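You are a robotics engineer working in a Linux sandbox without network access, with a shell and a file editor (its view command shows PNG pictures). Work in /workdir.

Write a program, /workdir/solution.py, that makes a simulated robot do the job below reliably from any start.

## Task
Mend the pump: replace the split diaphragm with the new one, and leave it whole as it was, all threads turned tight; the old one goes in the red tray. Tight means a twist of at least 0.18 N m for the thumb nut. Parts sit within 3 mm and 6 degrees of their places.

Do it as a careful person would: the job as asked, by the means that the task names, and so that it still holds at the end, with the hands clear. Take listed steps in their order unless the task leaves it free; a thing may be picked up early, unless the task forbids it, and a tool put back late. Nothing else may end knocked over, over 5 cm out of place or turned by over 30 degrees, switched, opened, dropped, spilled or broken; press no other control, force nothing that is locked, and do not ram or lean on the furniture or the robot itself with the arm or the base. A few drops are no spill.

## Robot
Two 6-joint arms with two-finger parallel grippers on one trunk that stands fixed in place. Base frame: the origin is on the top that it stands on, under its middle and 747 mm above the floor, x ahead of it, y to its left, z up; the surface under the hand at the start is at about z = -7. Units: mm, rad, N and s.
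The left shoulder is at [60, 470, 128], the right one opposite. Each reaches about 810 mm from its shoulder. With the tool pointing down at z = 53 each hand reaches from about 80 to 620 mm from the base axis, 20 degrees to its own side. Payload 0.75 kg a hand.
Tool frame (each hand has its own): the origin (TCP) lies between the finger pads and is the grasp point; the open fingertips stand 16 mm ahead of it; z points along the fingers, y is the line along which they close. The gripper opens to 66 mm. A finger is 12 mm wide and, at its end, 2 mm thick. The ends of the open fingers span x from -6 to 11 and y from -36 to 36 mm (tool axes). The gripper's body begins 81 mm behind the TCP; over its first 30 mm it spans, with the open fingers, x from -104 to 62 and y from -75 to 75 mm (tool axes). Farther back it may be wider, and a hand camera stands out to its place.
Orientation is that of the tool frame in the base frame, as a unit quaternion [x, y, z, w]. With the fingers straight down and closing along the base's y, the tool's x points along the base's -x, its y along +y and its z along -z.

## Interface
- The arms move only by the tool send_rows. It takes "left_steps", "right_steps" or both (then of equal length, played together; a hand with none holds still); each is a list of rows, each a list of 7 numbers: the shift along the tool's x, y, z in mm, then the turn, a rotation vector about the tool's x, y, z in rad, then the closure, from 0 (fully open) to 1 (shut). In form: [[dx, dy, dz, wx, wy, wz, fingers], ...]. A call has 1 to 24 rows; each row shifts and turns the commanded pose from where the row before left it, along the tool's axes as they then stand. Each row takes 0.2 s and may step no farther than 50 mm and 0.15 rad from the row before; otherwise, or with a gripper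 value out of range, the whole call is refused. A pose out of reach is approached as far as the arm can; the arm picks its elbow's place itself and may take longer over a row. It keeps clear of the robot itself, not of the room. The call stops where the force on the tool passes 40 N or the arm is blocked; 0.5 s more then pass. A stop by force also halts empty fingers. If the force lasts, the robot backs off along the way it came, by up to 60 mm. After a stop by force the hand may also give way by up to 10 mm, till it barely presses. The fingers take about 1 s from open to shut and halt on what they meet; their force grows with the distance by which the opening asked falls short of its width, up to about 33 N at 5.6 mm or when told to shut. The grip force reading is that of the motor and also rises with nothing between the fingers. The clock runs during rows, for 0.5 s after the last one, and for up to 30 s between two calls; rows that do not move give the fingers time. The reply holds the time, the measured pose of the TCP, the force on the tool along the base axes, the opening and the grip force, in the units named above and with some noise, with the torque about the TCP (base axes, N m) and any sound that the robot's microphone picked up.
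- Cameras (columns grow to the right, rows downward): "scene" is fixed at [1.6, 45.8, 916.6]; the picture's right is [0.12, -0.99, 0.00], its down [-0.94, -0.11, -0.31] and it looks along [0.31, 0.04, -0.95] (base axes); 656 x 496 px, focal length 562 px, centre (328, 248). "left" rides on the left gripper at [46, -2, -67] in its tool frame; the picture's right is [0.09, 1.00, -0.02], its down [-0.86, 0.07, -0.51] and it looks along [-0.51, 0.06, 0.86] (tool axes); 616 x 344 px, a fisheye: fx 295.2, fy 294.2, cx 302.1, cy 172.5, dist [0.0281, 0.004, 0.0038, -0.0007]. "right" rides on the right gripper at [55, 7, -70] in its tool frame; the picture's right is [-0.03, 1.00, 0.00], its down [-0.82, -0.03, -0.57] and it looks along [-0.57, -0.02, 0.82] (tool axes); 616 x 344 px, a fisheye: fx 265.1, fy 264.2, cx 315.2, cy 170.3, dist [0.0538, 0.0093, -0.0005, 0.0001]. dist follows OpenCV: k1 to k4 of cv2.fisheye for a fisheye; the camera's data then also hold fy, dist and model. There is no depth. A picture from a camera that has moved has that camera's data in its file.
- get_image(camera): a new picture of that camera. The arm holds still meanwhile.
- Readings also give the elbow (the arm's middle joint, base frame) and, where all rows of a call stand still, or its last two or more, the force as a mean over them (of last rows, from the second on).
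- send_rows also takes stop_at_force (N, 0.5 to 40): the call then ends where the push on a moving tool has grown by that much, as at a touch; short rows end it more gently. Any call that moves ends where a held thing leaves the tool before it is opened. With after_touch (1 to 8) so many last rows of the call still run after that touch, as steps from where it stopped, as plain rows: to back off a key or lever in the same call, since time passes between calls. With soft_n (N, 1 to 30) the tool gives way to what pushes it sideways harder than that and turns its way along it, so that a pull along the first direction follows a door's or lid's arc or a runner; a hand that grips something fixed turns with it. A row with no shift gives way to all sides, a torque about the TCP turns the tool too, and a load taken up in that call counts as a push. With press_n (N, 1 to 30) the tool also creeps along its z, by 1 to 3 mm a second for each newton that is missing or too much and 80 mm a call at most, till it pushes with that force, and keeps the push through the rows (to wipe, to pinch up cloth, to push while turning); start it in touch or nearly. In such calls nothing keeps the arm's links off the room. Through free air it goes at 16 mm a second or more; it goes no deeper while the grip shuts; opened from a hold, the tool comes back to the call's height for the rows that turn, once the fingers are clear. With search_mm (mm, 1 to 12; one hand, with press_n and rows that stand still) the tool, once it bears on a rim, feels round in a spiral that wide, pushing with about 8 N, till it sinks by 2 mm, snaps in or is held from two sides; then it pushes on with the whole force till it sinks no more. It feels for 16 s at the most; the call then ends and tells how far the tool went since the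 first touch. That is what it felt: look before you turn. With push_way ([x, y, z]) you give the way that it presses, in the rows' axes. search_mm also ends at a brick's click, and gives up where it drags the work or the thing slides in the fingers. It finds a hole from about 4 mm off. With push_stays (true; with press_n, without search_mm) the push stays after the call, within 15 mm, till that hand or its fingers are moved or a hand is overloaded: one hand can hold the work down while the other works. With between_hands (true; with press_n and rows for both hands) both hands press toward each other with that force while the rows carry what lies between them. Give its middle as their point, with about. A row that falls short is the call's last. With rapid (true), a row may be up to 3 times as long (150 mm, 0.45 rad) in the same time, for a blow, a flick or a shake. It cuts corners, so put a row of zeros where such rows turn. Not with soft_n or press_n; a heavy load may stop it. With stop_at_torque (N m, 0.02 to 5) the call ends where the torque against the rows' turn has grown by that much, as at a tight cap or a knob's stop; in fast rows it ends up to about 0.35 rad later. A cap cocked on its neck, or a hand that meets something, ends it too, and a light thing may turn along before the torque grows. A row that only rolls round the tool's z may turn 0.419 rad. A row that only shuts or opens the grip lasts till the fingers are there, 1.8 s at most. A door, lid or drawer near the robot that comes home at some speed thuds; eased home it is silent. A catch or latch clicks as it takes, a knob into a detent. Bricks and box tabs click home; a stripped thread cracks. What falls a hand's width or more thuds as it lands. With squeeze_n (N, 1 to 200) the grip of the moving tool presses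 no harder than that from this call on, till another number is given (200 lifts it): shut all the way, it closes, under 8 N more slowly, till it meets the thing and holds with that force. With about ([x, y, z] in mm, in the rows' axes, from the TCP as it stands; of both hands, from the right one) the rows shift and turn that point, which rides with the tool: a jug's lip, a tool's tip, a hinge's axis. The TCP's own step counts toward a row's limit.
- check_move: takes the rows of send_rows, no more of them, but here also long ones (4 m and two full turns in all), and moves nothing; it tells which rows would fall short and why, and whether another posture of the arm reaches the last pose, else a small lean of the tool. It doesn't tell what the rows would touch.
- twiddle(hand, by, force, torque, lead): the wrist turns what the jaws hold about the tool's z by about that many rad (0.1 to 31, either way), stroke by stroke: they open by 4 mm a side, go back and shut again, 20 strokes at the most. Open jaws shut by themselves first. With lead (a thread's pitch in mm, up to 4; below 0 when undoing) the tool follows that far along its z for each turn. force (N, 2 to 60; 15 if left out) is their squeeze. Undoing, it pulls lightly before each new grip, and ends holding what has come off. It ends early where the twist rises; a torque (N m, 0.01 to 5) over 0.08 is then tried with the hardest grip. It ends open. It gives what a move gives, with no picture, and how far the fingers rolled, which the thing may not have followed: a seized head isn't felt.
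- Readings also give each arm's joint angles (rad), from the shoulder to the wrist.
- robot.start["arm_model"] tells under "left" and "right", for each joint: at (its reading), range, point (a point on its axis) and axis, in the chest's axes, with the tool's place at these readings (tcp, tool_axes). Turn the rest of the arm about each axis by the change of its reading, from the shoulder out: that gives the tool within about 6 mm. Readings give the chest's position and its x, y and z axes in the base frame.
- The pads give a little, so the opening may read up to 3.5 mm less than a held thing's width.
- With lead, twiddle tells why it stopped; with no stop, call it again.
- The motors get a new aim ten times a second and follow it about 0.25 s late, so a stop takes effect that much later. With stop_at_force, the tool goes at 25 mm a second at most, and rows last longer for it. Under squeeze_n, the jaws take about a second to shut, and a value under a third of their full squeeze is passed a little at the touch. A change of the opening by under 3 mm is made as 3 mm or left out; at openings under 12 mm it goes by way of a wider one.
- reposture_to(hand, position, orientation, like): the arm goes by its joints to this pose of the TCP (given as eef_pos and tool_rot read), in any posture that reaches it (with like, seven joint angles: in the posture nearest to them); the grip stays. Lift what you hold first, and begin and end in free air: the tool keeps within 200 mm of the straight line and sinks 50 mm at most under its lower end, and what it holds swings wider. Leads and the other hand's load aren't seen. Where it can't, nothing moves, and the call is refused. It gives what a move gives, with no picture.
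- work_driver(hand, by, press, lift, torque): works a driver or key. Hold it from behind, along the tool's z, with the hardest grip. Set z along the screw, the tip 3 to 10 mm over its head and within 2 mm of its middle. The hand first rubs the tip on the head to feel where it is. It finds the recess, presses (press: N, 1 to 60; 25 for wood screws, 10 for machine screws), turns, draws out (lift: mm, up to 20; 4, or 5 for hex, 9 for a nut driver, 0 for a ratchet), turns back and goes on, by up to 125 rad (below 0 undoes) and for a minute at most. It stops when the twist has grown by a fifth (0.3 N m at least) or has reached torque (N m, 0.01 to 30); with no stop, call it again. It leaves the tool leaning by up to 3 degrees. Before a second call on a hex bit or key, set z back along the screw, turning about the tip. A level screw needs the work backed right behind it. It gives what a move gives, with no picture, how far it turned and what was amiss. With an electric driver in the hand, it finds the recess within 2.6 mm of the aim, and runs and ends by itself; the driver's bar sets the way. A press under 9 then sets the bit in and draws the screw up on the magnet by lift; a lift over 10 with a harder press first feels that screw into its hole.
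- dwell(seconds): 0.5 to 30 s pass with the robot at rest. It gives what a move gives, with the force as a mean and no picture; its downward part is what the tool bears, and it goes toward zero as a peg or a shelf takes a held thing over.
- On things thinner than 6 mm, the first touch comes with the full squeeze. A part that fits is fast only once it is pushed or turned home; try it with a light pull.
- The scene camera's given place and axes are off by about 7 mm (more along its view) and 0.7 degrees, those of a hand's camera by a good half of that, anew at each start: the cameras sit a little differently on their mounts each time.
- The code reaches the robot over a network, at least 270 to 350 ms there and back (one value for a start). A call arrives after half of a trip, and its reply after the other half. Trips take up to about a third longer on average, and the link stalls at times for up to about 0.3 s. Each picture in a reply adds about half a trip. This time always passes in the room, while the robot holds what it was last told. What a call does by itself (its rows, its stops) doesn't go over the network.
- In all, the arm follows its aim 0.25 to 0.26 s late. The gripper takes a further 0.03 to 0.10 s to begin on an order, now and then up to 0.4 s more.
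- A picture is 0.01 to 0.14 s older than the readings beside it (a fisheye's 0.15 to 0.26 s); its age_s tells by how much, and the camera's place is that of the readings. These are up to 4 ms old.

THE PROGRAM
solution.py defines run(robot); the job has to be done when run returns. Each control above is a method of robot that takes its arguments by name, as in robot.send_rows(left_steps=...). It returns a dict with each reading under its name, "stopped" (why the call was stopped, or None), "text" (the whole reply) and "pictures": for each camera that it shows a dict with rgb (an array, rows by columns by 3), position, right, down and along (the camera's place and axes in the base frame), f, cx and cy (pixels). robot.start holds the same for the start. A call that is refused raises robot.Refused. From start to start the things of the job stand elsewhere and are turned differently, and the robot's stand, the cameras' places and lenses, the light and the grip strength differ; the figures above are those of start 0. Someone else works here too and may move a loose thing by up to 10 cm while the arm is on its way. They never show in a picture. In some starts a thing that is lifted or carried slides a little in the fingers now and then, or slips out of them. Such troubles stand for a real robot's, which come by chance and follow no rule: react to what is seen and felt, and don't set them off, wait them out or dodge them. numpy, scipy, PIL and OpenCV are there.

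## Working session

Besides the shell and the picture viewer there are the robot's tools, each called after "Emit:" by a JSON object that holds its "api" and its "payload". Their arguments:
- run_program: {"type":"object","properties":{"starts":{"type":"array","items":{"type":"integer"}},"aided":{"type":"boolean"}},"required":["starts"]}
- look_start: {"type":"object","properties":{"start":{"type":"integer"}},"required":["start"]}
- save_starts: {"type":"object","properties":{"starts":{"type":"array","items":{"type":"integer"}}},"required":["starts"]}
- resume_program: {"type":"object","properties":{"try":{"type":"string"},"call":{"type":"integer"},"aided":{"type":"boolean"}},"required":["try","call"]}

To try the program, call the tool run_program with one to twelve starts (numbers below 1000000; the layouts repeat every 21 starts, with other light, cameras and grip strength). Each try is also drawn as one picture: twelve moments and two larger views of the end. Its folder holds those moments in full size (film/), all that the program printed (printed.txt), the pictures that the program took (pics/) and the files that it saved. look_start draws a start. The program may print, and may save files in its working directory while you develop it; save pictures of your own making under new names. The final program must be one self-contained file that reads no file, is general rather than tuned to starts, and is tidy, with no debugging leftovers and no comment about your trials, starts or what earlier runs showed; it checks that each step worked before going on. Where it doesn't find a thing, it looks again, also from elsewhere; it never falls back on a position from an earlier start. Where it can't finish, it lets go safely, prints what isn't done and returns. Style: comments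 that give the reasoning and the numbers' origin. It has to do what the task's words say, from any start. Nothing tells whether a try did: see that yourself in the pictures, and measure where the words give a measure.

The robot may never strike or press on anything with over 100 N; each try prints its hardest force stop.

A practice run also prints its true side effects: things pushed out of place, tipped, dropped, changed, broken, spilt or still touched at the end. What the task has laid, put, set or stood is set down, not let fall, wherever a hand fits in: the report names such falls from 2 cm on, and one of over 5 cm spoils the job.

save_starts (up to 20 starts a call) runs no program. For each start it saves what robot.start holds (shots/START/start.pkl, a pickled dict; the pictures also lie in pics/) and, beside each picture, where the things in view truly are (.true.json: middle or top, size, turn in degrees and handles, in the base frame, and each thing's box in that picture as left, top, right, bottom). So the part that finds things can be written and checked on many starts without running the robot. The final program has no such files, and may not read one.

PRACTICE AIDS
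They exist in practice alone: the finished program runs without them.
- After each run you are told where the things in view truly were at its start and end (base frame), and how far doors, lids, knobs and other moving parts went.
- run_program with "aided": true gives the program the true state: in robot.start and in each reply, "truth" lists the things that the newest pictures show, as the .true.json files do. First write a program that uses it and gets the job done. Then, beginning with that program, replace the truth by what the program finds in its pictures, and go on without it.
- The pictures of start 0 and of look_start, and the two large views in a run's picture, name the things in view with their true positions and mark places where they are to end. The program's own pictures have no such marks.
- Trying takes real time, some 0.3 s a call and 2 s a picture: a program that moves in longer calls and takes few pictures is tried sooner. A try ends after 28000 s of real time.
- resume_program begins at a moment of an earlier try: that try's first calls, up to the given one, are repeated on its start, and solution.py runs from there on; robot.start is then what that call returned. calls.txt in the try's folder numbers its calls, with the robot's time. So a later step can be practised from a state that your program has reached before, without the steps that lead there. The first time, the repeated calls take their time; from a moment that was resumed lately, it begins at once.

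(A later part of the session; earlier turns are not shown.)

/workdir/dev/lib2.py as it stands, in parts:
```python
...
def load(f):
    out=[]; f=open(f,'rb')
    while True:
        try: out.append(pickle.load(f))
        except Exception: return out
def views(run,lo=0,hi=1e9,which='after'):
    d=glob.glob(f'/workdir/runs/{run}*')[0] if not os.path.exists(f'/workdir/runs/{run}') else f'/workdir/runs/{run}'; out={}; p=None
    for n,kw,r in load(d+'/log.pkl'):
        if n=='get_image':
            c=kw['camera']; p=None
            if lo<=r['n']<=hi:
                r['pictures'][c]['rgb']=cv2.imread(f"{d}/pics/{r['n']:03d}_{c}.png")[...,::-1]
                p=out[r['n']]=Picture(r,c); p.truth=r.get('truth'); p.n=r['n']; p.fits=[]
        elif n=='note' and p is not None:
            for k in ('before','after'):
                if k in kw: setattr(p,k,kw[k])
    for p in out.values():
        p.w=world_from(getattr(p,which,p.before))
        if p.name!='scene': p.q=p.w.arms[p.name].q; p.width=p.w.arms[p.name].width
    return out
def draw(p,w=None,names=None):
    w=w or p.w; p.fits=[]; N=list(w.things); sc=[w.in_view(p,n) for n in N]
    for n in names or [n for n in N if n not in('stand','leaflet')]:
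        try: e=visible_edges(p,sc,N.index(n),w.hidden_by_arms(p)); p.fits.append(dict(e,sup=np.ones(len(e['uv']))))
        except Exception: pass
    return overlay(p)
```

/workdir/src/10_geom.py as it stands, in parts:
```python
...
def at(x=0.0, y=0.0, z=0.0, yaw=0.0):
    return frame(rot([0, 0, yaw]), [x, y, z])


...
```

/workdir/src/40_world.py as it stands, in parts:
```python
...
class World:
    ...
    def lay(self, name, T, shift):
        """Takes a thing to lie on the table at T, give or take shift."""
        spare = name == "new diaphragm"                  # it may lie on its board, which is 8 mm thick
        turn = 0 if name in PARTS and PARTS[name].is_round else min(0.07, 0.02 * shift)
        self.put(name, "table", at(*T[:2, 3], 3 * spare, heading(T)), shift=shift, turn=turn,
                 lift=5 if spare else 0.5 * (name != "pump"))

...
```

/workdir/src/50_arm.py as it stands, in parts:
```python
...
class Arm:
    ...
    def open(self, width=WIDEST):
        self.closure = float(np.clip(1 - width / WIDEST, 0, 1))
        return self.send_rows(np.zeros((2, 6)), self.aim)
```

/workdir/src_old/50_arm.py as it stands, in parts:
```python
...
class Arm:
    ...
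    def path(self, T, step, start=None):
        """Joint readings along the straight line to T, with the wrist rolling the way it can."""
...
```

View /workdir/runs/035_start0/film.png

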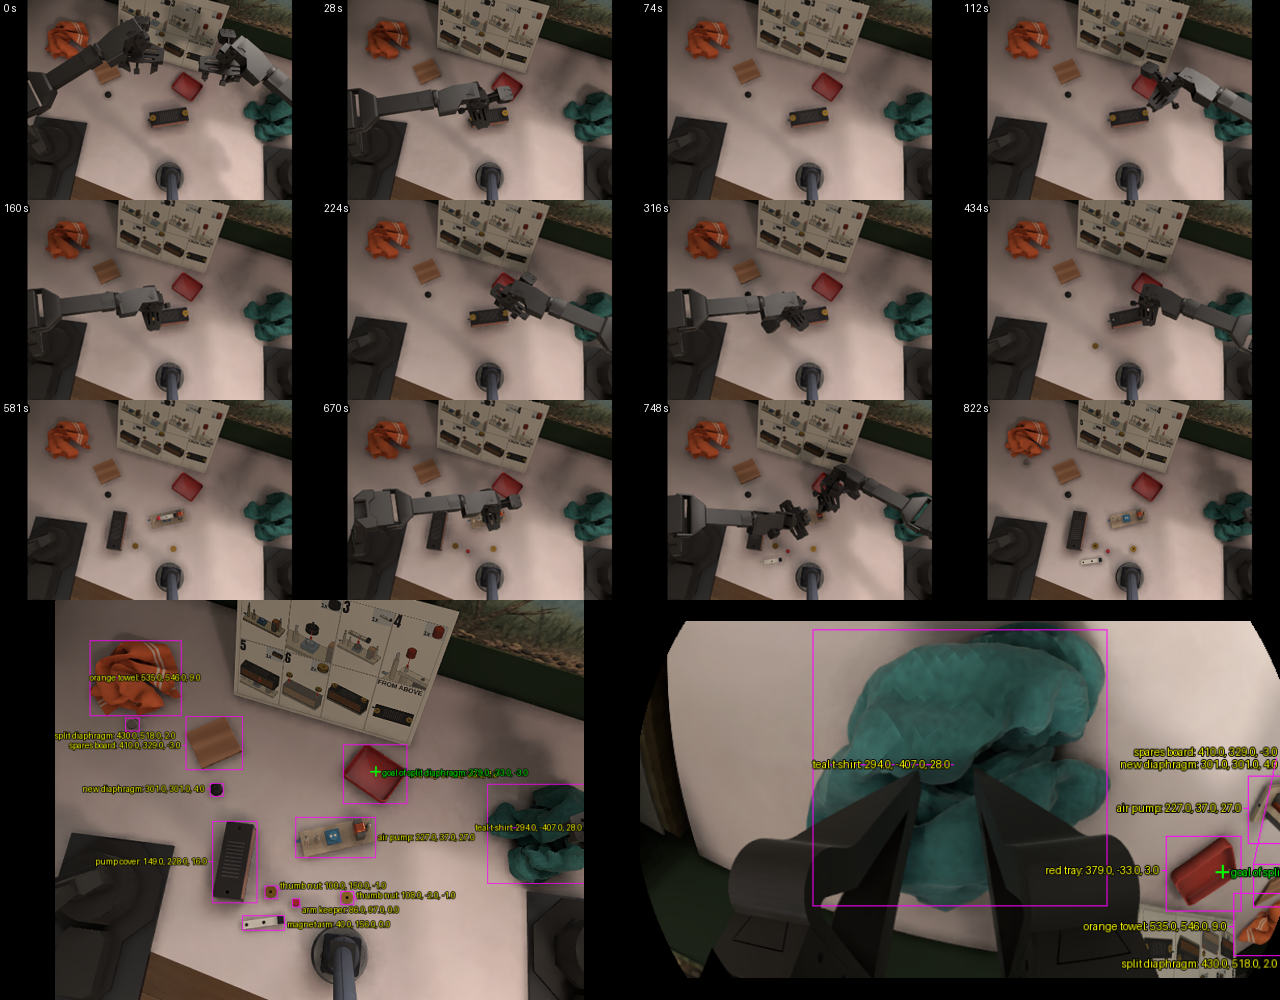

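```bash
cd /workdir && grep -nE "search|see tray|see new" runs/035_start0/out.txt | cut -c1-200; grep -E "search" runs/035_start1/out.txt; cat dev/an22.py | head -40; ls shots | head -50
```

```text
8:5 # search 0.48 [494.  90.] -102.0
9:5 # search 0.63 [220.  36.] -74.0
10:5 # search 0.47 [494.  90.] -102.0
11:5 # search 0.78 [372. -30.] -122.0
12:5 # search 0.78 [296. 302.] -90.0
55:26 # search 0.32 [ -34. -322.] -90.0
56:26 # search 0.38 [482. 542.] -134.0
57:26 # search 0.54 [ 260. -420.] -90.0
528:267 # search 0.33 [212.6  33.4] -54.05
530:267 # search 0.27 [286.6  -0.6] -174.05
532:267 # search 0.27 [192.6  17.4] -26.05
700:358    see tray 0.27 |u| 1.4 at [482.  542.   -4.1] yaw -134.0 tilt 0.0 in table  s 0.937 
701:358    see tray 0.27 |u| 1.8 at [482.  542.   -4.1] yaw -134.0 tilt 0.0 in table  s 0.937 
704:360    see tray 0.24 |u| 1.6 at [482.  542.   -4.1] yaw -134.0 tilt 0.0 in table  s 0.937 
705:360    see tray 0.12 |u| 1.0 at [482.  542.   -4.1] yaw -134.0 tilt 0.0 in table  s 0.937 
706:360 # search 0.23 [502. 572.] -194.0
707:360    see tray 0.08 |u| 1.6 at [502.  572.   -4.1] yaw 166.0 tilt 0.0 in table  s 0.937 
710:362 # search 0.79 [372. -32.] -122.0
711:362 # search 0.5 [394. -44.] -118.0
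712:362 # search 0.48 [388. -12.] -126.0
716:365    see tray 0.00 |u| 0.0 at [482.  542.   -4.1] yaw -134.0 tilt 0.0 in table  s 0.937 | err [103.  575.    3.4] tilt 0 yaw 60.0
717:365    see tray 0.00 |u| 0.0 at [482.  542.   -4.1] yaw -134.0 tilt 0.0 in table  s 0.937 | err [103.  575.    3.4] tilt 0 yaw 60.0
718:365 # search 0.87 [382. -30.] -122.0
719:365    see tray 0.30 |u| 0.7 at [382.  -30.   -4.1] yaw -122.0 tilt 0.0 in table  s 0.937 | err [3.  3.  3.4] tilt 0 yaw 60.0
720:365 # search 0.53 [394.  -8.] -126.0
721:365    see tray 0.23 |u| 5.1 at [394.   -8.   -4.1] yaw -126.0 tilt 0.0 in table  s 0.937 | err [15.  25.   3.4] tilt 0 yaw 60.0
722:365 # search 0.47 [406. -38.] -106.0
723:365    see tray 0.09 |u| 3.6 at [406.  -38.   -4.1] yaw -106.0 tilt 0.0 in table  s 0.937 | err [27.  -5.   3.4] tilt 0 yaw 60.0
726:367    see tray 0.34 |u| 1.1 at [482.  542.   -4.1] yaw -134.0 tilt 0.0 in table  s 0.937 | err [103.  575.    3.4] tilt 0 yaw 60.0
727:367    see tray 0.42 |u| 0.8 at [483.2 543.5  -4.1] yaw -133.2 tilt 0.0 in table  s 0.937 | err [104.2 576.5   3.4] tilt 0 yaw 60.0
728:367 # search 0.91 [382. -30.] -122.0
729:367    see tray 0.32 |u| 0.7 at [382.  -30.   -4.1] yaw -122.0 tilt 0.0 in table  s 0.937 | err [3.  3.  3.4] tilt 0 yaw 60.0
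730:367 # search 0.57 [370. -52.] -122.0
731:367    see tray 0.20 |u| 4.0 at [370.  -52.   -4.1] yaw -122.0 tilt 0.0 in table  s 0.937 | err [ -9.  -19.    3.4] tilt 0 yaw 60.0
732:367 # search 0.57 [394.  -8.] -126.0
733:367    see tray 0.16 |u| 2.5 at [394.   -8.   -4.1] yaw -126.0 tilt 0.0 in table  s 0.937 | err [15.  25.   3.4] tilt 0 yaw 60.0
757:381    see new diaphragm 0.14 |u| 5.3 at [ 260.  -420.    -1.2] yaw -90.0 tilt 0.0 in table  s 0.937 | err [ -41.  -721.     5.2] tilt 0 yaw 143.0
758:381    see new diaphragm 0.06 |u| 3.6 at [ 260.  -420.    -1.2] yaw -90.0 tilt 0.0 in table  s 0.937 | err [ -41.  -721.     5.2] tilt 0 yaw 143.0
759:381 # search 0.32 [ 270. -340.] -90.0
760:381    see new diaphragm 0.18 |u| 0.9 at [ 270.  -340.    -1.2] yaw -90.0 tilt 0.0 in table  s 0.937 | err [ -31.  -641.     5.2] tilt 0 yaw 143.0
761:381 # search 0.27 [ 280. -378.] -90.0
762:381    see new diaphragm 0.33 |u| 2.4 at [ 280.  -378.    -1.2] yaw -90.0 tilt 0.0 in table  s 0.937 | err [ -21.  -679.     5.2] tilt 0 yaw 143.0
4 # search 0.61 [388. 254.] -106.0
4 # search 0.77 [202. 202.] -54.0
4 # search 0.61 [388. 254.] -106.0
4 # search 0.72 [218. -28.] -6.0
4 # search 0.65 [210. 482.] -90.0
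25 # search 0.31 [218. 526.] -138.0
25 # search 0.71 [216. -30.] -6.0
25 # search 0.6 [402.  82.] -90.0
from dry import *
job=setup(17); job.survey(); w=job.world
for n in ('tray','leaflet','new diaphragm'): w.lay(n,at(-900),1)
w.x[w.where['size']]=0.94
for pos in eval(sys.argv[1]):
  for yaw in (-160,-125,-90,-55,-20):
    w.lay('pump',at(*pos,0,np.radians(yaw)),1); m=w.remember(); out=[]; t=time.time()
    lib2.log=lambda k,*a: out.append(f"{a[1][0]}{a[3]:.0f}"+(f"({a[7]:.0f})" if 'nut' not in a[0] else '')) if k=='team' and a[3]>0 else 0
    for n in ('near nut','far nut','keeper','old diaphragm'):
        for o in {'keeper':('near nut','far nut','cover'),'old diaphragm':('keeper','lever')}.get(n,()): w.things.pop(o)
        out.append('| '+n[:4])
        try: job.team(n)
        except Failed: pass
    w.recall(m); print(pos,yaw,*out,'%.0fs'%(time.time()-t),flush=True)
0
1
10
11
12
13
14
15
16
17
18
19
2
3
4
5
6
7
8
9
```

```bash
cd /workdir/dev && cat mont.py && cat > t1.py <<'E'
from lib2 import *
V=views('035_start0',365,367)
ims=[]
for n,p in V.items():
    w=p.w; print([t for t in p.truth if 'tray' in t['name'] or 'scrap' in t['name']])
    w.lay('tray',at(380,-32,0,np.radians(60)),1)
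    ims.append(draw(p,w,['tray']))
cv2.imwrite('../view/a.jpg',np.vstack(ims))
import json
for k in range(20):
    for f in glob.glob(f'../shots/{k}/pics/*.true.json'):
        d=json.load(open(f))
        for t in (d if isinstance(d,list) else d.get('things',[])):
            if 'tray' in t['name']: print(k,t.get('size'),t.get('centre'))
E
python3 t1.py
```

```text
import sys, cv2, numpy as np
def mont(files, out, cols=3, scale=1.0, labels=None):
    ims=[]
    for i,f in enumerate(files):
        im=cv2.imread(f) if isinstance(f,str) else f.copy()
        if scale!=1: im=cv2.resize(im,None,fx=scale,fy=scale,interpolation=cv2.INTER_AREA if scale<1 else cv2.INTER_CUBIC)
        lab=labels[i] if labels else (f if isinstance(f,str) else str(i))
        cv2.putText(im,str(lab)[-40:],(3,14),0,0.45,(0,255,255),1)
        ims.append(im)
    h=max(i.shape[0] for i in ims); w=max(i.shape[1] for i in ims)
    rows=(len(ims)+cols-1)//cols
    M=np.zeros((rows*h,cols*w,3),np.uint8)
    for k,i in enumerate(ims):
        M[k//cols*h:k//cols*h+i.shape[0],k%cols*w:k%cols*w+i.shape[1]]=i
    cv2.imwrite(out,M)
if __name__=='__main__':
    mont(sys.argv[4:],sys.argv[1],int(sys.argv[2]),float(sys.argv[3]))[ WARN:0@0.232] global loadsave.cpp:275 findDecoder imread_('/workdir/runs/035_start0/pics/365_right.png'): can't open/read file: check file path/integrity
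Traceback (most recent call last):
  File "/workdir/dev/t1.py", line 2, in <module>
    V=views('035_start0',365,367)
  File "/workdir/dev/lib2.py", line 19, in views
    r['pictures'][c]['rgb']=cv2.imread(f"{d}/pics/{r['n']:03d}_{c}.png")[...,::-1]
                            ~~~~~~~~~~~~~~~~~~~~~~~~~~~~~~~~~~~~~~~~~~~~^^^^^^^^^^
TypeError: 'NoneType' object is not subscriptable
```

View /workdir/view/a.jpg

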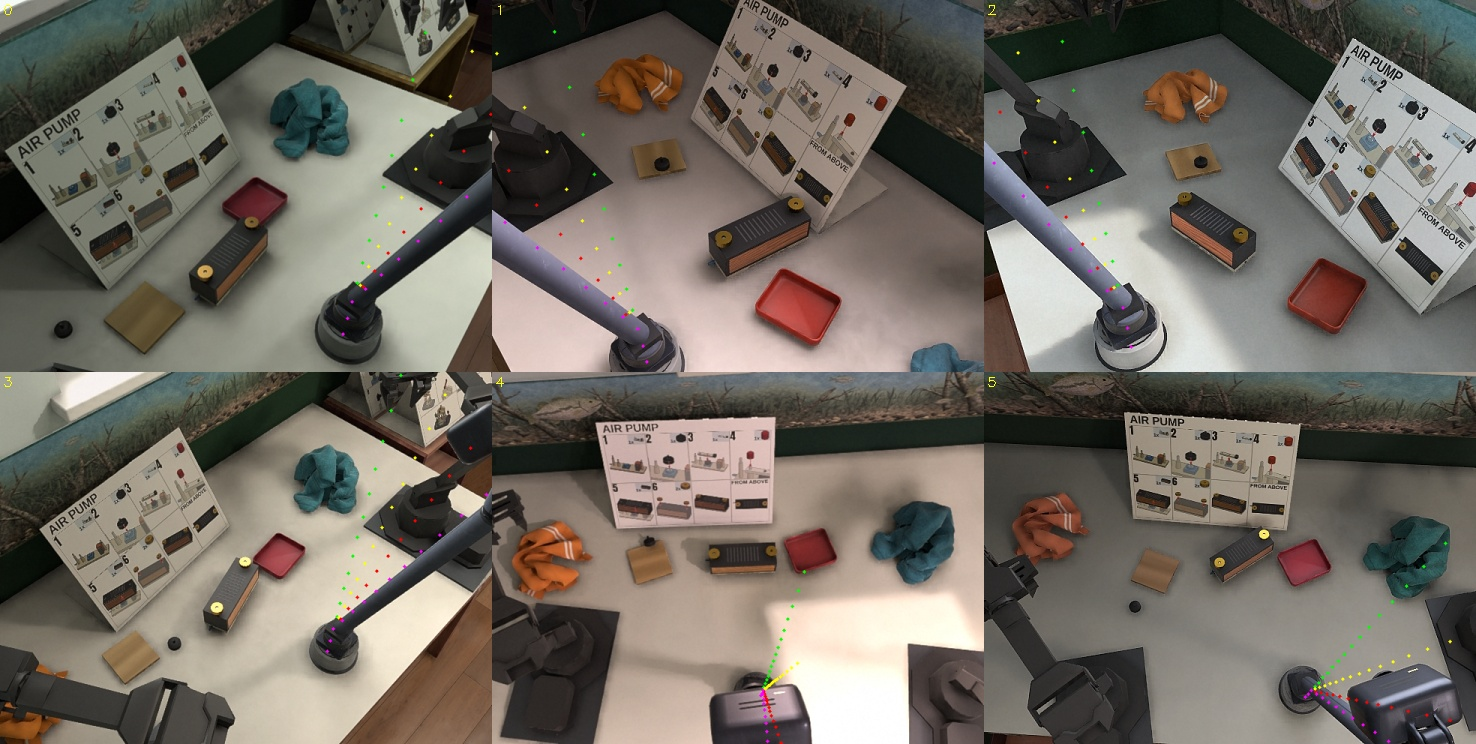

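```bash
cd /workdir; ls runs/035_start0; ls runs/035_start0/pics | grep png | tr '\n' ' '; ls runs/035_start0/ov | wc -l; du -sh runs; df -h . | tail -1; ls shots/0 shots/0/pics
```

```text
calls.txt
ck_0.pkl
ck_1.pkl
ck_10.pkl
ck_11.pkl
ck_12.pkl
ck_2.pkl
ck_3.pkl
ck_4.pkl
ck_5.pkl
ck_6.pkl
ck_7.pkl
ck_8.pkl
ck_9.pkl
film
film.png
log.pkl
out.txt
ov
pics
printed.txt
solution.py
000_left.png 000_right.png 000_scene.png 007_scene.png 011_left.png 014_scene.png 016_left.png 019_left.png 021_left.png 024_left.png 026_left.png 029_left.png 031_left.png 034_left.png 040_scene.png 042_right.png 045_right.png 047_right.png 050_right.png 052_right.png 055_right.png 057_right.png 060_right.png 065_right.png 067_right.png 076_left.png 079_left.png 097_left.png 099_left.png 106_right.png 109_right.png 132_left.png 134_left.png 142_left.png 150_left.png 158_left.png 164_left.png 170_left.png 176_left.png 181_left.png 187_left.png 192_left.png 193_scene.png 196_left.png 204_left.png 208_right.png 210_right.png 217_right.png 226_right.png 232_right.png 237_right.png 243_right.png 248_right.png 255_right.png 262_right.png 268_right.png 269_scene.png 272_right.png 279_right.png 285_left.png 287_left.png 295_left.png 296_scene.png 298_left.png 305_left.png 308_left.png 313_right.png 315_right.png 326_left.png 328_left.png 333_left.png 337_scene.png 340_left.png 347_left.png 350_left.png 352_left.png 358_left.png 359_scene.png 361_left.png 369_left.png 373_right.png 375_right.png 389_left.png 391_left.png 399_left.png 404_left.png 406_left.png 408_scene.png 411_right.png 413_right.png 415_left.png 422_left.png 428_right.png 90
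876M	runs
/dev/vda        252G  2.3G   79G   3% /
shots/0:
pics
start.pkl

shots/0/pics:
000_left.json
000_left.png
000_left.true.json
000_right.json
000_right.png
000_right.true.json
000_scene.json
000_scene.png
000_scene.true.json
```

```bash
cd /workdir; head -45 runs/035_start0/calls.txt | cut -c1-120; tail -3 runs/035_start0/calls.txt | cut -c1-120; head -c 600 shots/0/pics/000_scene.true.json
```

```text
1 5.5 s send_rows
2 6.8 s send_rows
3 12.5 s send_rows
4 13.7 s send_rows
5 14.1 s get_image
6 20.7 s send_rows
7 25.7 s send_rows
8 26.0 s get_image
9 28.0 s send_rows
10 28.4 s get_image
11 31.0 s send_rows
12 31.4 s get_image
13 33.7 s send_rows
14 34.0 s get_image
15 36.7 s send_rows
16 37.1 s get_image
17 39.9 s send_rows
18 40.2 s get_image
19 43.8 s send_rows
20 44.2 s get_image
21 46.7 s send_rows
22 47.1 s get_image
23 50.5 s send_rows
24 50.9 s get_image
25 53.4 s send_rows
26 53.8 s get_image
27 68.9 s send_rows
28 74.2 s send_rows
29 75.9 s send_rows
30 76.3 s get_image
31 80.7 s send_rows
32 81.0 s get_image
33 83.1 s send_rows
34 83.5 s get_image
35 86.2 s send_rows
36 86.5 s get_image
37 90.0 s send_rows
38 90.4 s get_image
39 93.3 s send_rows
40 93.7 s get_image
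41 97.3 s send_rows
42 97.6 s get_image
43 100.2 s send_rows
44 100.6 s get_image
45 103.3 s send_rows
379 818.9 s send_rows
380 821.4 s send_rows
381 821.8 s get_image
{"time_s": 0.0, "things": [{"name": "air pump", "centre": [225.0, 37.0, 27.0], "size": [161.0, 54.0, 67.0], "yaw": -74.0, "tilt": 0, "foot_top_z": [-7.0, 60.0], "box": [298, 279, 396, 319]}, {"name": "pump cover", "centre": [226.0, 32.0, 27.0], "size": [150.0, 54.0, 46.0], "yaw": -74.0, "tilt": 0, "foot_top_z": [4.0, 50.0], "box": [302, 265, 400, 318]}, {"name": "new diaphragm", "centre": [301.0, 301.0, 4.0], "size": [27.0, 27.0, 21.0], "yaw": 143.0, "tilt": 0, "foot_top_z": [-7.0, 14.0], "box": [192, 227, 208, 243]}, {"name": "thumb nut", "centre": [208.0, 93.0, 57.0], "size": [23.0, 23.0, 12
```

```bash
cd /workdir/dev && python3 - <<'E'
s=open('lib2.py').read()
s=s.replace("out={}; p=None\n","out={}; p=None\n    files=iter(sorted((f for f in glob.glob(d+'/pics/*.png') if not os.path.basename(f).startswith('000_')),key=lambda f:int(os.path.basename(f).split('_')[0])))\n")
s=s.replace("c=kw['camera']; p=None\n","c=kw['camera']; p=None; file=next(files); assert file.endswith(c+'.png')\n")
s=s.replace('''cv2.imread(f"{d}/pics/{r['n']:03d}_{c}.png")''',"cv2.imread(file)")
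open('lib2.py','w').write(s)
E
python3 t1.py | uniq
```

```text
[{'name': 'scrap', 'top': [379.0, -33.0, -3.0], 'size': [106.0, 87.0], 'yaw': 60.0}, {'name': 'red tray', 'centre': [379.0, -33.0, 3.0], 'size': [112.0, 92.0, 20.0], 'yaw': 60.0, 'tilt': 0, 'foot_top_z': [-7.0, 13.0]}]
0 [112.0, 92.0, 20.0] [379.0, -33.0, 3.0]
1 [119.0, 99.0, 21.0] [213.0, -28.0, 7.0]
3 [112.0, 99.0, 20.0] [299.0, -142.0, 4.0]
4 [117.0, 100.0, 21.0] [386.0, -107.0, 6.0]
5 [118.0, 95.0, 21.0] [310.0, -89.0, 9.0]
7 [112.0, 94.0, 21.0] [281.0, -104.0, 3.0]
9 [117.0, 97.0, 21.0] [257.0, -109.0, 8.0]
12 [115.0, 94.0, 22.0] [237.0, -82.0, 11.0]
13 [116.0, 93.0, 22.0] [300.0, -113.0, 10.0]
16 [117.0, 95.0, 21.0] [353.0, -90.0, 3.0]
17 [113.0, 95.0, 21.0] [356.0, -136.0, 8.0]
```

View /workdir/view/a.jpg

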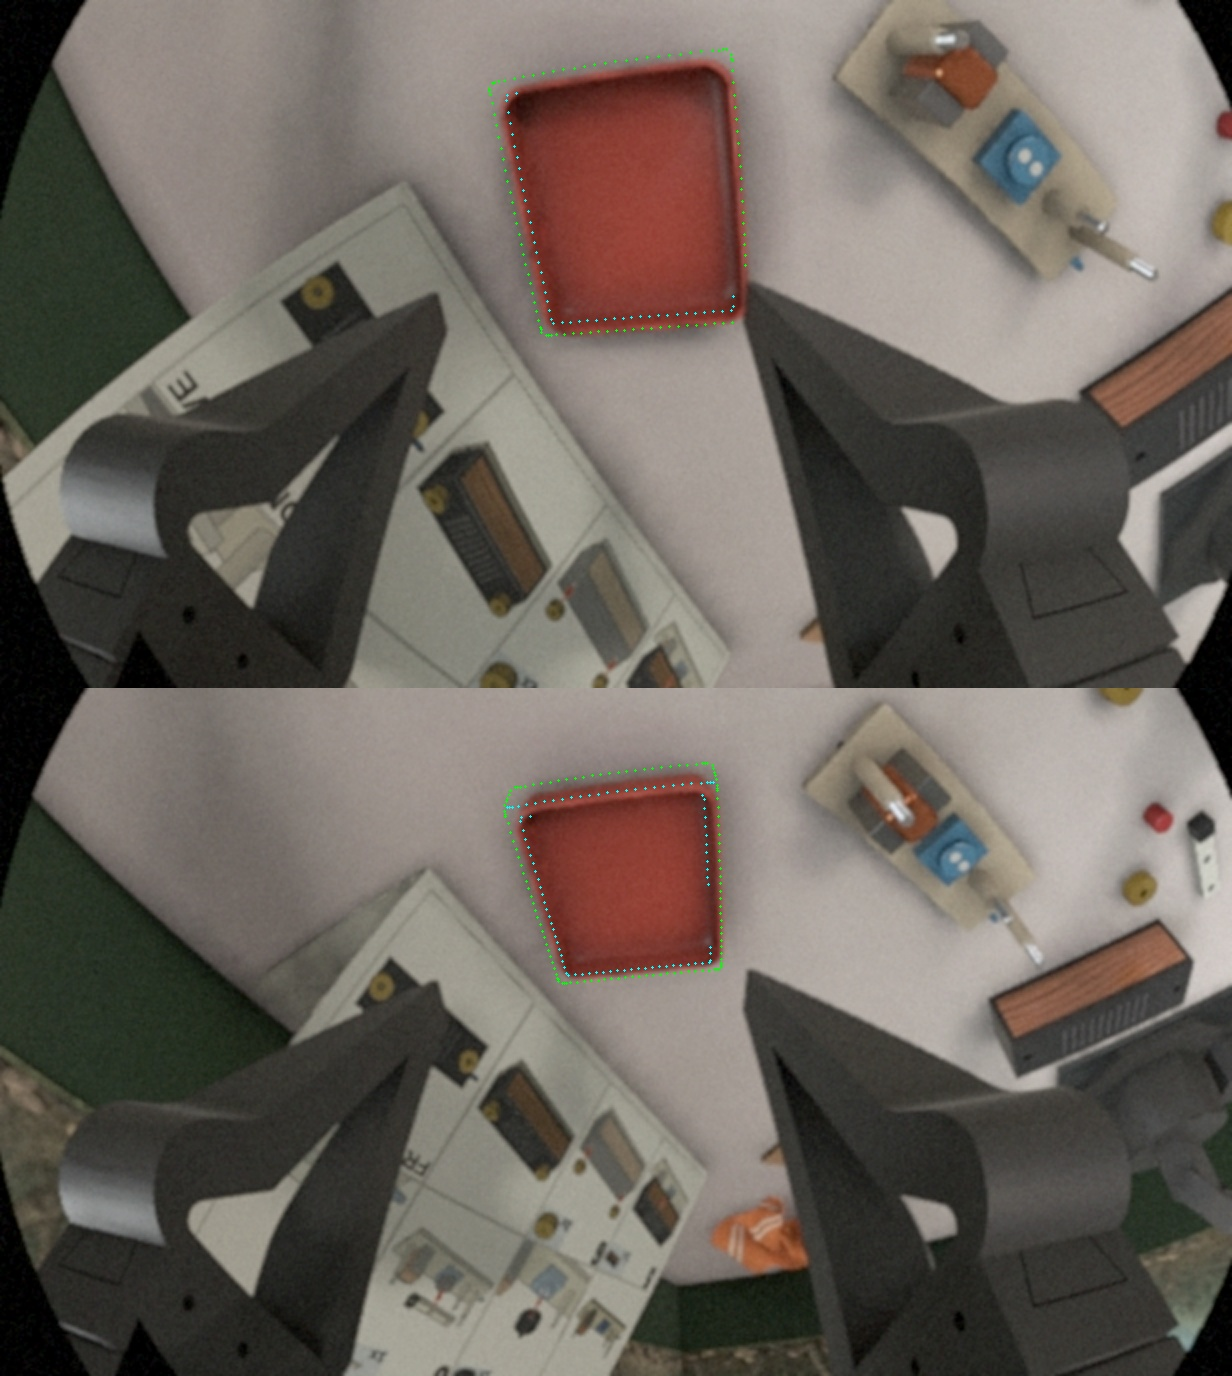

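```bash
cd /workdir; awk '$1>=46 && $1<=125' runs/035_start0/out.txt | grep -v "  miss" | sed -E 's/ tilt 0 yaw.*//; s/ yaw [-0-9.]+ tilt 0.0//' | cut -c1-150
```

```text
46    see near nut 0.56 |u| 0.8 at [205.9  93.4  55. ] in pump [-67.9  -0.   62.1] s 0.934 | err [-2.1  0.4  4.1]
46    see far nut 0.00 |u| 0.8 at [241.1 -28.4  55.6] in pump [67.9 -0.1 62.7] s 0.934 | err [-2.9  1.6  3.7]
46    see cover 0.74 |u| 1.3 at [224.2  32.6   8.2] in pump [ 0.  0. 12.] s 0.934 | err [-1.8  0.6  4.3]
46 ## STEP 2 slacken the near nut t 103.3 cpu 18
46 # team near nut left 14.4 24.08 0.0 0.3 [63.5  0.  69.1]
47 106.7s r open<reach_for 2 [251.6  19.2 130. ] F [ 0.5  2.3 -2.6] Mz -0.07 w 0.0  
48 112.4s r go<reach_for 24 [254.9 -47.6 155.4] F [7.1 9.9 1.6] Mz 0.08 w 0.0  
49 113.7s r go<reach_for 2 [254.7 -48.3 154.9] F [-0.7  0.  -2.7] Mz -0.02 w 0.0  
50    see near nut 0.61 |u| 0.4 at [206.3  93.5  54.8] in pump [-67.9  -0.   62. ] s 0.934 | err [-1.7  0.5  3.9]
50    see far nut 0.71 |u| 0.9 at [242.2 -28.3  55.6] in pump [67.9 -0.1 62.7] s 0.934 | err [-1.8  1.7  3.7]
50    see cover 0.81 |u| 0.6 at [224.3  32.6   8.3] in pump [ 0.  0. 12.] s 0.934 | err [-1.7  0.6  4.3]
51 116.5s r move<reach_for 7 [249.3 -35.5 108.1] F [1.  1.2 2.4] Mz 0.07 w 0.0  
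52    see near nut 0.06 |u| 0.1 at [206.5  93.4  54.9] in pump [-67.9  -0.   61.9] s 0.934 | err [-1.5  0.4  4. ]
52    see far nut 0.46 |u| 0.9 at [242.  -28.3  55.7] in pump [67.9 -0.1 62.7] s 0.934 | err [-2.   1.7  3.7]
52    see cover 0.83 |u| 0.9 at [224.5  32.6   8.2] in pump [ 0.  0. 12.] s 0.934 | err [-1.5  0.6  4.3]
53 119.2s r move<reach_for 6 [247.  -29.6  85.5] F [2.1 0.6 2.9] Mz 0.05 w 0.0  
53 # gap [-0.9 -0.8  0.3]
54 120.8s r settle<reach_for 3 [247.  -29.9  85.4] F [-0.2  2.   1.2] Mz -0.1 w 0.0  
54 # gap [-0.9 -0.5  0.5]
55 122.7s r move<hold_for 5 [246.3 -30.8  83.6] F [-0.3 -4.9  6. ] Mz 0.05 w 0.0  
56 124.5s r press<hold_for 5 [246.5 -31.7  83.6] F [ 5.7  9.7 21.3] Mz -0.08 w 0.0  
57 126.2s l open<reach_for 2 [261.  580.  229.9] F [6.6 2.8 3.9] Mz 0.01 w 39.0  
58 130.7s l go<reach_for 18 [203.8  94.5 138.5] F [-2.8  6.1 -1.3] Mz -0.04 w 39.0  
59    see near nut 0.56 |u| 0.7 at [207.2  93.2  55. ] in pump [-67.9  -0.   62. ] s 0.934 | err [-1.8  1.2  3.1]
59    see far nut 0.00 |u| 0.7 at [242.6 -28.6  55.7] in pump [67.9 -0.1 62.7] s 0.934 | err [-1.4  1.4  3.8]
59    see cover 0.87 |u| 0.6 at [224.8  32.3   8.2] in pump [ 0.  0. 12.] s 0.934 | err [-1.2  1.3  3.3]
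60 133.5s l move<reach_for 6 [207.2  93.6  92.3] F [ 0.9 -3.4  2.4] Mz -0.02 w 39.0  
61    see near nut 0.58 |u| 1.0 at [207.1  93.   54.9] in pump [-67.9  -0.   62. ] s 0.935 | err [-1.9  1.   3. ]
61    see far nut 0.00 |u| 1.0 at [242.4 -28.9  55.6] in pump [67.9 -0.1 62.7] s 0.935 | err [-1.6  1.1  3.7]
61    see cover 0.70 |u| 0.9 at [224.7  32.    8.1] in pump [ 0.  0. 12.] s 0.935 | err [-1.3  1.   3.2]
62 136.2s l move<reach_for 6 [208.4  93.2  72.5] F [ 0.4 -2.2  1.7] Mz -0.05 w 39.0  
62 # gap [-1.3 -0.4  1.1]
63 137.7s l settle<reach_for 3 [207.3  92.5  72.3] F [ 2.  -5.8 -1.1] Mz -0.01 w 39.0  
63 # gap [-0.2  0.5  1.4]
64 139.1s l settle<reach_for 3 [207.2  93.4  73.7] F [ 1.2 -4.4 -2. ] Mz 0.02 w 39.0  
64 # gap [-0.1 -0.5 -0. ]
65 140.8s l open<pinch 2 [207.4  93.4  73.7] F [ 2.8 -6.3 -0.1] Mz -0.01 w 21.8  
66 143.8s l roll<slacken 11 [207.2  93.7  73.5] F [ 3.5 -8.8  1.1] Mz -0.02 w 21.8  
67 145.7s l open<slacken 2 [206.9  93.5  73.5] F [-1.7  4.2 -1.8] Mz -0.04 w 38.7  
68 147.9s l move<back_off 7 [207.3  94.2 117.1] F [ 1.  -0.6 -4.2] Mz -0.02 w 38.7  
69 149.8s r press<back_off 5 [245.5 -32.4  83.6] F [0.7 2.8 2.1] Mz 0.04 w 0.0  
70 152.2s r move<back_off 8 [252.2 -48.4 139.9] F [-0.1  1.2 -3.6] Mz -0.02 w 0.0  
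71 157.1s r go<rest 20 [ 262.3 -579.2  231.6] F [ 6.2 -2.3  0.4] Mz 0.01 w 0.0  
71 ## STEP 3 slacken the far nut t 157.1 cpu 19
71 # team far nut right 14.68 25.76 0.0 0.3 [-63.5   0.   69.2]
72 159.6s l open<reach_for 2 [207.2  94.2 117.2] F [-0.2 -0.3 -2.9] Mz -0.02 w 0.0  
73 165.3s l go<reach_for 24 [195.8 104.1 144.4] F [ 3.5 -8.5 -0.1] Mz 0.03 w 0.0  
74 170.4s l go<reach_for 21 [186.9 112.9 160.3] F [ 1.8 -4.8  0.9] Mz -0.01 w 0.0  
75    see near nut 0.97 |u| 1.1 at [209.3  94.   54.9] in pump [-67.9  -0.   62. ] s 0.935 | err [-1.7  1.   4. ]
75    see far nut 0.00 |u| 1.1 at [243.2 -28.3  55.6] in pump [67.9 -0.1 62.7] s 0.935 | err [-0.8  2.7  3.7]
75    see cover 0.98 |u| 0.8 at [225.7  32.6   8.1] in pump [ 0.  0. 12.] s 0.935 | err [-2.3  1.6  4.2]
76 173.3s l move<reach_for 7 [199.9 102.3 108.7] F [ 0.3 -3.6  3. ] Mz 0.06 w 0.0  
77    see near nut 1.00 |u| 1.7 at [209.7  93.6  54.8] in pump [-67.9  -0.   62. ] s 0.935 | err [-1.3  0.6  3.9]
77    see far nut 0.00 |u| 1.7 at [242.3 -29.1  55.4] in pump [67.9 -0.1 62.7] s 0.935 | err [-1.7  1.9  3.5]
77    see cover 0.99 |u| 1.4 at [226.   32.2   7.8] in pump [ 0.  0. 12.] s 0.935 | err [-2.   1.2  3.9]
78 176.2s l move<reach_for 7 [204.7  99.8  84.9] F [0.4 2.6 0.4] Mz -0.03 w 0.0  
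78 # gap [-0.3 -0.6 -0.8]
79 178.0s l move<hold_for 5 [204.6  99.2  82. ] F [ 0.7 -0.1  6.3] Mz 0.04 w 0.0  
80 179.9s l press<hold_for 5 [204.4 100.3  81.6] F [  3.3 -10.3  22.8] Mz -0.04 w 0.0  
81 181.8s r open<reach_for 2 [ 261.8 -579.2  231.5] F [ 1.9 -0.3 -1.3] Mz -0.03 w 39.0  
82 187.2s r go<reach_for 23 [242.6 -30.8 137.5] F [-1.1 -4.   0.6] Mz 0.02 w 39.0  
83    see near nut 0.00 |u| 0.0 at [209.6  93.5  54.6] in pump [-67.9  -0.   62. ] s 0.935 | err [-1.4  0.5  3.7] tilt 1 yaw 25.0
83    see far nut 0.73 |u| 0.3 at [242.  -29.1  55.3] in pump [67.9 -0.1 62.7] s 0.935 | err [-2.   0.9  2.4] tilt 1 yaw -80.0
83    see cover 0.97 |u| 2.0 at [226.1  32.6   8.1] in pump [ 0.  0. 12.] s 0.935 | err [-0.9  1.6  3.2] tilt 1 yaw -75.0
84 190.0s r move<reach_for 6 [242.6 -30.   90.5] F [1.3 4.2 2.6] Mz -0.02 w 39.0  
85    see near nut 0.00 |u| 0.0 at [209.9  94.   54.9] in pump [-67.9  -0.   62. ] s 0.935 | err [-1.1  1.   4. ] tilt 1 yaw 25.0
85    see far nut 0.62 |u| 0.9 at [242.2 -28.9  55.7] in pump [67.9 -0.1 62.8] s 0.935 | err [-1.8  1.1  2.8] tilt 1 yaw -80.0
85    see cover 0.98 |u| 1.5 at [226.2  32.7   8.3] in pump [ 0.  0. 12.] s 0.935 | err [-0.8  1.7  3.4] tilt 1 yaw -75.0
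86 192.4s r move<reach_for 5 [242.9 -29.8  72.7] F [ 0.4 -1.3  0.5] Mz -0.03 w 39.0  
86 # gap [-0.7  1.1  1.9]
87 193.8s r settle<reach_for 3 [241.8 -30.   71.2] F [ 5.5 11.8 -0.3] Mz 0.0 w 39.0  
87 # gap [0.5 1.2 3.4]
88 195.3s r settle<reach_for 3 [242.1 -28.9  75.4] F [ 5.   9.2 -0.5] Mz -0.02 w 39.0  
88 # gap [ 0.2  0.1 -0.8]
89 196.7s r settle<reach_for 3 [242.8 -27.3  76.1] F [-2.1 -8.4 -1.8] Mz 0.02 w 39.0  
89 # gap [-0.6 -1.5 -1.5]
90 198.2s r settle<reach_for 3 [242.2 -29.5  72.8] F [ 1.2  4.2 -2.9] Mz 0.01 w 39.0  
90 # gap [-0.   0.7  1.8]
91 199.7s r settle<reach_for 3 [242.1 -28.5  74.4] F [ 3.1  9.2 -1.8] Mz -0.04 w 39.0  
91 # gap [ 0.  -0.4  0.3]
92 201.3s r open<pinch 2 [241.9 -28.4  74.5] F [3.5 7.3 0.4] Mz -0.03 w 22.1  
93 204.3s r roll<slacken 11 [241.8 -28.5  74.5] F [1.1 3.1 0.1] Mz -0.08 w 22.1  
94 205.8s r open<slacken 2 [241.8 -28.5  74.5] F [ 4.7 10.3 -0.6] Mz 0.0 w 39.0  
95 208.1s r move<back_off 7 [241.2 -29.9 118.8] F [-0.8 -2.1 -4.3] Mz -0.02 w 39.0  
96 210.1s l press<back_off 5 [204.1 100.8  82.3] F [-0.4 -1.5  4.9] Mz 0.01 w 0.0  
97 212.6s l move<back_off 8 [190.6 113.7 138.7] F [-0.8 -1.6 -3.5] Mz 0.0 w 0.0  
98 218.4s l go<rest 24 [287.5 378.9 190.5] F [-5.4  1.5 -5.2] Mz -0.02 w 0.0  
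99 224.1s l go<rest 24 [262.8 573.4 217.3] F [-4.4 -2.3 -5.6] Mz -0.03 w 0.0  
100 225.6s l go<rest 3 [259.3 581.1 219.1] F [-3.1 -1.8 -5.1] Mz -0.01 w 0.0  
100 ## STEP 4 take the near nut off t 225.6 cpu 20
101 230.7s r go<rest 21 [ 259.6 -579.9  223.8] F [ 6.7 -2.6  1.8] Mz -0.03 w 39.0  
102 233.4s l open<reach_for 2 [259.3 581.  219.1] F [-2.2 -1.5 -1.7] Mz 0.03 w 39.0  
103 238.1s l go<reach_for 19 [212.8  98.4 138.4] F [-1.6  5.9 -2.6] Mz 0.01 w 39.0  
104    see near nut 0.76 |u| 0.6 at [209.   94.4  55.1] in pump [-67.9  -0.   62. ] s 0.935 | err [-2.   1.4  4.2]
104    see far nut 0.58 |u| 0.2 at [241.2 -28.4  55.9] in pump [67.9 -0.1 62.8] s 0.935 | err [-1.8  1.6  4. ]
104    see cover 0.78 |u| 1.4 at [225.2  32.8   8.3] in pump [ 0.  0. 12.] s 0.935 | err [-1.8  1.8  4.4]
105 240.8s l move<reach_for 6 [208.5  94.5  93.4] F [-1.   2.4  1.2] Mz -0.04 w 39.0  
106    see near nut 0.67 |u| 0.7 at [209.   94.3  55.2] in pump [-67.9  -0.   62. ] s 0.935 | err [-2.   1.3  4.3]
106    see far nut 0.56 |u| 0.2 at [241.1 -28.5  55.9] in pump [67.9 -0.1 62.8] s 0.935 | err [-1.9  1.5  4. ]
106    see cover 0.68 |u| 1.9 at [225.1  32.8   8.3] in pump [ 0.  0. 12.] s 0.935 | err [-1.9  1.8  4.4]
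107 243.4s l move<reach_for 6 [209.3  94.   72.7] F [ 0.2 -2.7  2.6] Mz -0.01 w 39.0  
107 # gap [-0.3  0.2  1.1]
108 244.9s l settle<reach_for 3 [208.8  95.   72.8] F [ 1.7 -3.4 -3.1] Mz 0.01 w 39.0  
108 # gap [ 0.2 -0.9  1. ]
109 246.5s l settle<reach_for 3 [210.1  94.5  72.6] F [ 3.3 -7.5 -1.4] Mz -0.05 w 39.0  
109 # gap [-1.1 -0.3  1.2]
110 248.0s l settle<reach_for 3 [210.   94.4  74.6] F [  3.4 -10.1  -0.6] Mz -0.04 w 39.0  
110 # gap [-1.  -0.1 -0.8]
111 249.3s l open<spin 2 [210.   94.4  74.6] F [ 3.3 -9.6 -0.3] Mz -0.05 w 39.0  
112 251.7s l roll<spin 8 [209.4  93.7  74.3] F [ 1.4 -3.6 -2.7] Mz -0.01 w 39.0  
113    see near nut 0.57 |u| 1.9 at [209.3  93.9  55. ] in pump [-67.6   0.   62.2] s 0.935 | err [-1.7  0.9  4.1]
113    see far nut 0.00 |u| 1.9 at [241.3 -28.8  55.5] in pump [67.9 -0.1 62.7] s 0.935 | err [-1.7  1.2  3.6]
113    see cover 0.95 |u| 0.7 at [225.3  32.7   7.9] in pump [ 0.  0. 12.] s 0.936 | err [-1.7  1.7  4. ]
113 # gap [ 0.1  0.5 -1.2]
114 253.8s l settle<spin 3 [210.9  94.5  74.3] F [ 1.2 -3.6  2.6] Mz 0.03 w 39.0  
114 # gap [-1.7 -0.2 -0.8]
115 255.5s l settle<spin 3 [208.4  93.8  74.2] F [ 1.8 -3.8  2.5] Mz 0.0 w 39.0  
115 # gap [ 0.8  0.5 -0.7]
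116 257.1s l open<pinch 2 [208.4  93.5  73.9] F [ 1.3 -2.6  0.2] Mz 0.01 w 21.8  
117 260.8s l roll<spin 14 [208.   93.6  74.8] F [ 1.  -2.8  9. ] Mz -0.03 w 21.8  
117 # spin 5.48 None
118 263.2s l open<spin 2 [208.4  93.7  74.8] F [-0.8  1.7 -0.1] Mz 0.01 w 38.7  
119 266.9s l roll<spin 14 [208.2  93.1  74.8] F [ 2.  -4.4  2.9] Mz 0.03 w 38.7  
120    see near nut 0.63 |u| 0.7 at [208.4  93.4  56.4] in pump [-68.   -0.   63.8] s 0.936 | err [-0.6  0.4  4.5]
120    see far nut 0.00 |u| 0.7 at [241.  -29.4  55.4] in pump [67.9 -0.1 62.7] s 0.936 | err [-2.   0.6  3.5]
120    see cover 0.97 |u| 1.8 at [225.   32.6   7.9] in pump [ 0.  0. 12.] s 0.936 | err [-1.   0.6  4. ]
120 # gap [ 0.1  1.2 -0.7]
121 269.0s l settle<spin 3 [207.4  94.9  73.6] F [-1.   2.3 -0.9] Mz 0.01 w 38.7  
121 # gap [ 0.8 -1.   0.7]
122 270.6s l settle<spin 3 [207.9  93.4  73.7] F [ 2.1 -5.8 -1.1] Mz -0.01 w 38.7  
122 # gap [0.2 0.6 0.6]
123 272.0s l open<pinch 2 [208.   93.4  73.7] F [ 2.  -7.5 -0.3] Mz -0.02 w 22.1  
124 275.7s l roll<spin 14 [207.4  93.1  74.4] F [ 1.5 -4.5  0.8] Mz -0.07 w 22.1  
124 # spin 10.97 None
125 277.2s l open<spin 2 [207.5  93.   74.4] F [ 1.9 -4.5 -0.3] Mz -0.02 w 39.0  
```

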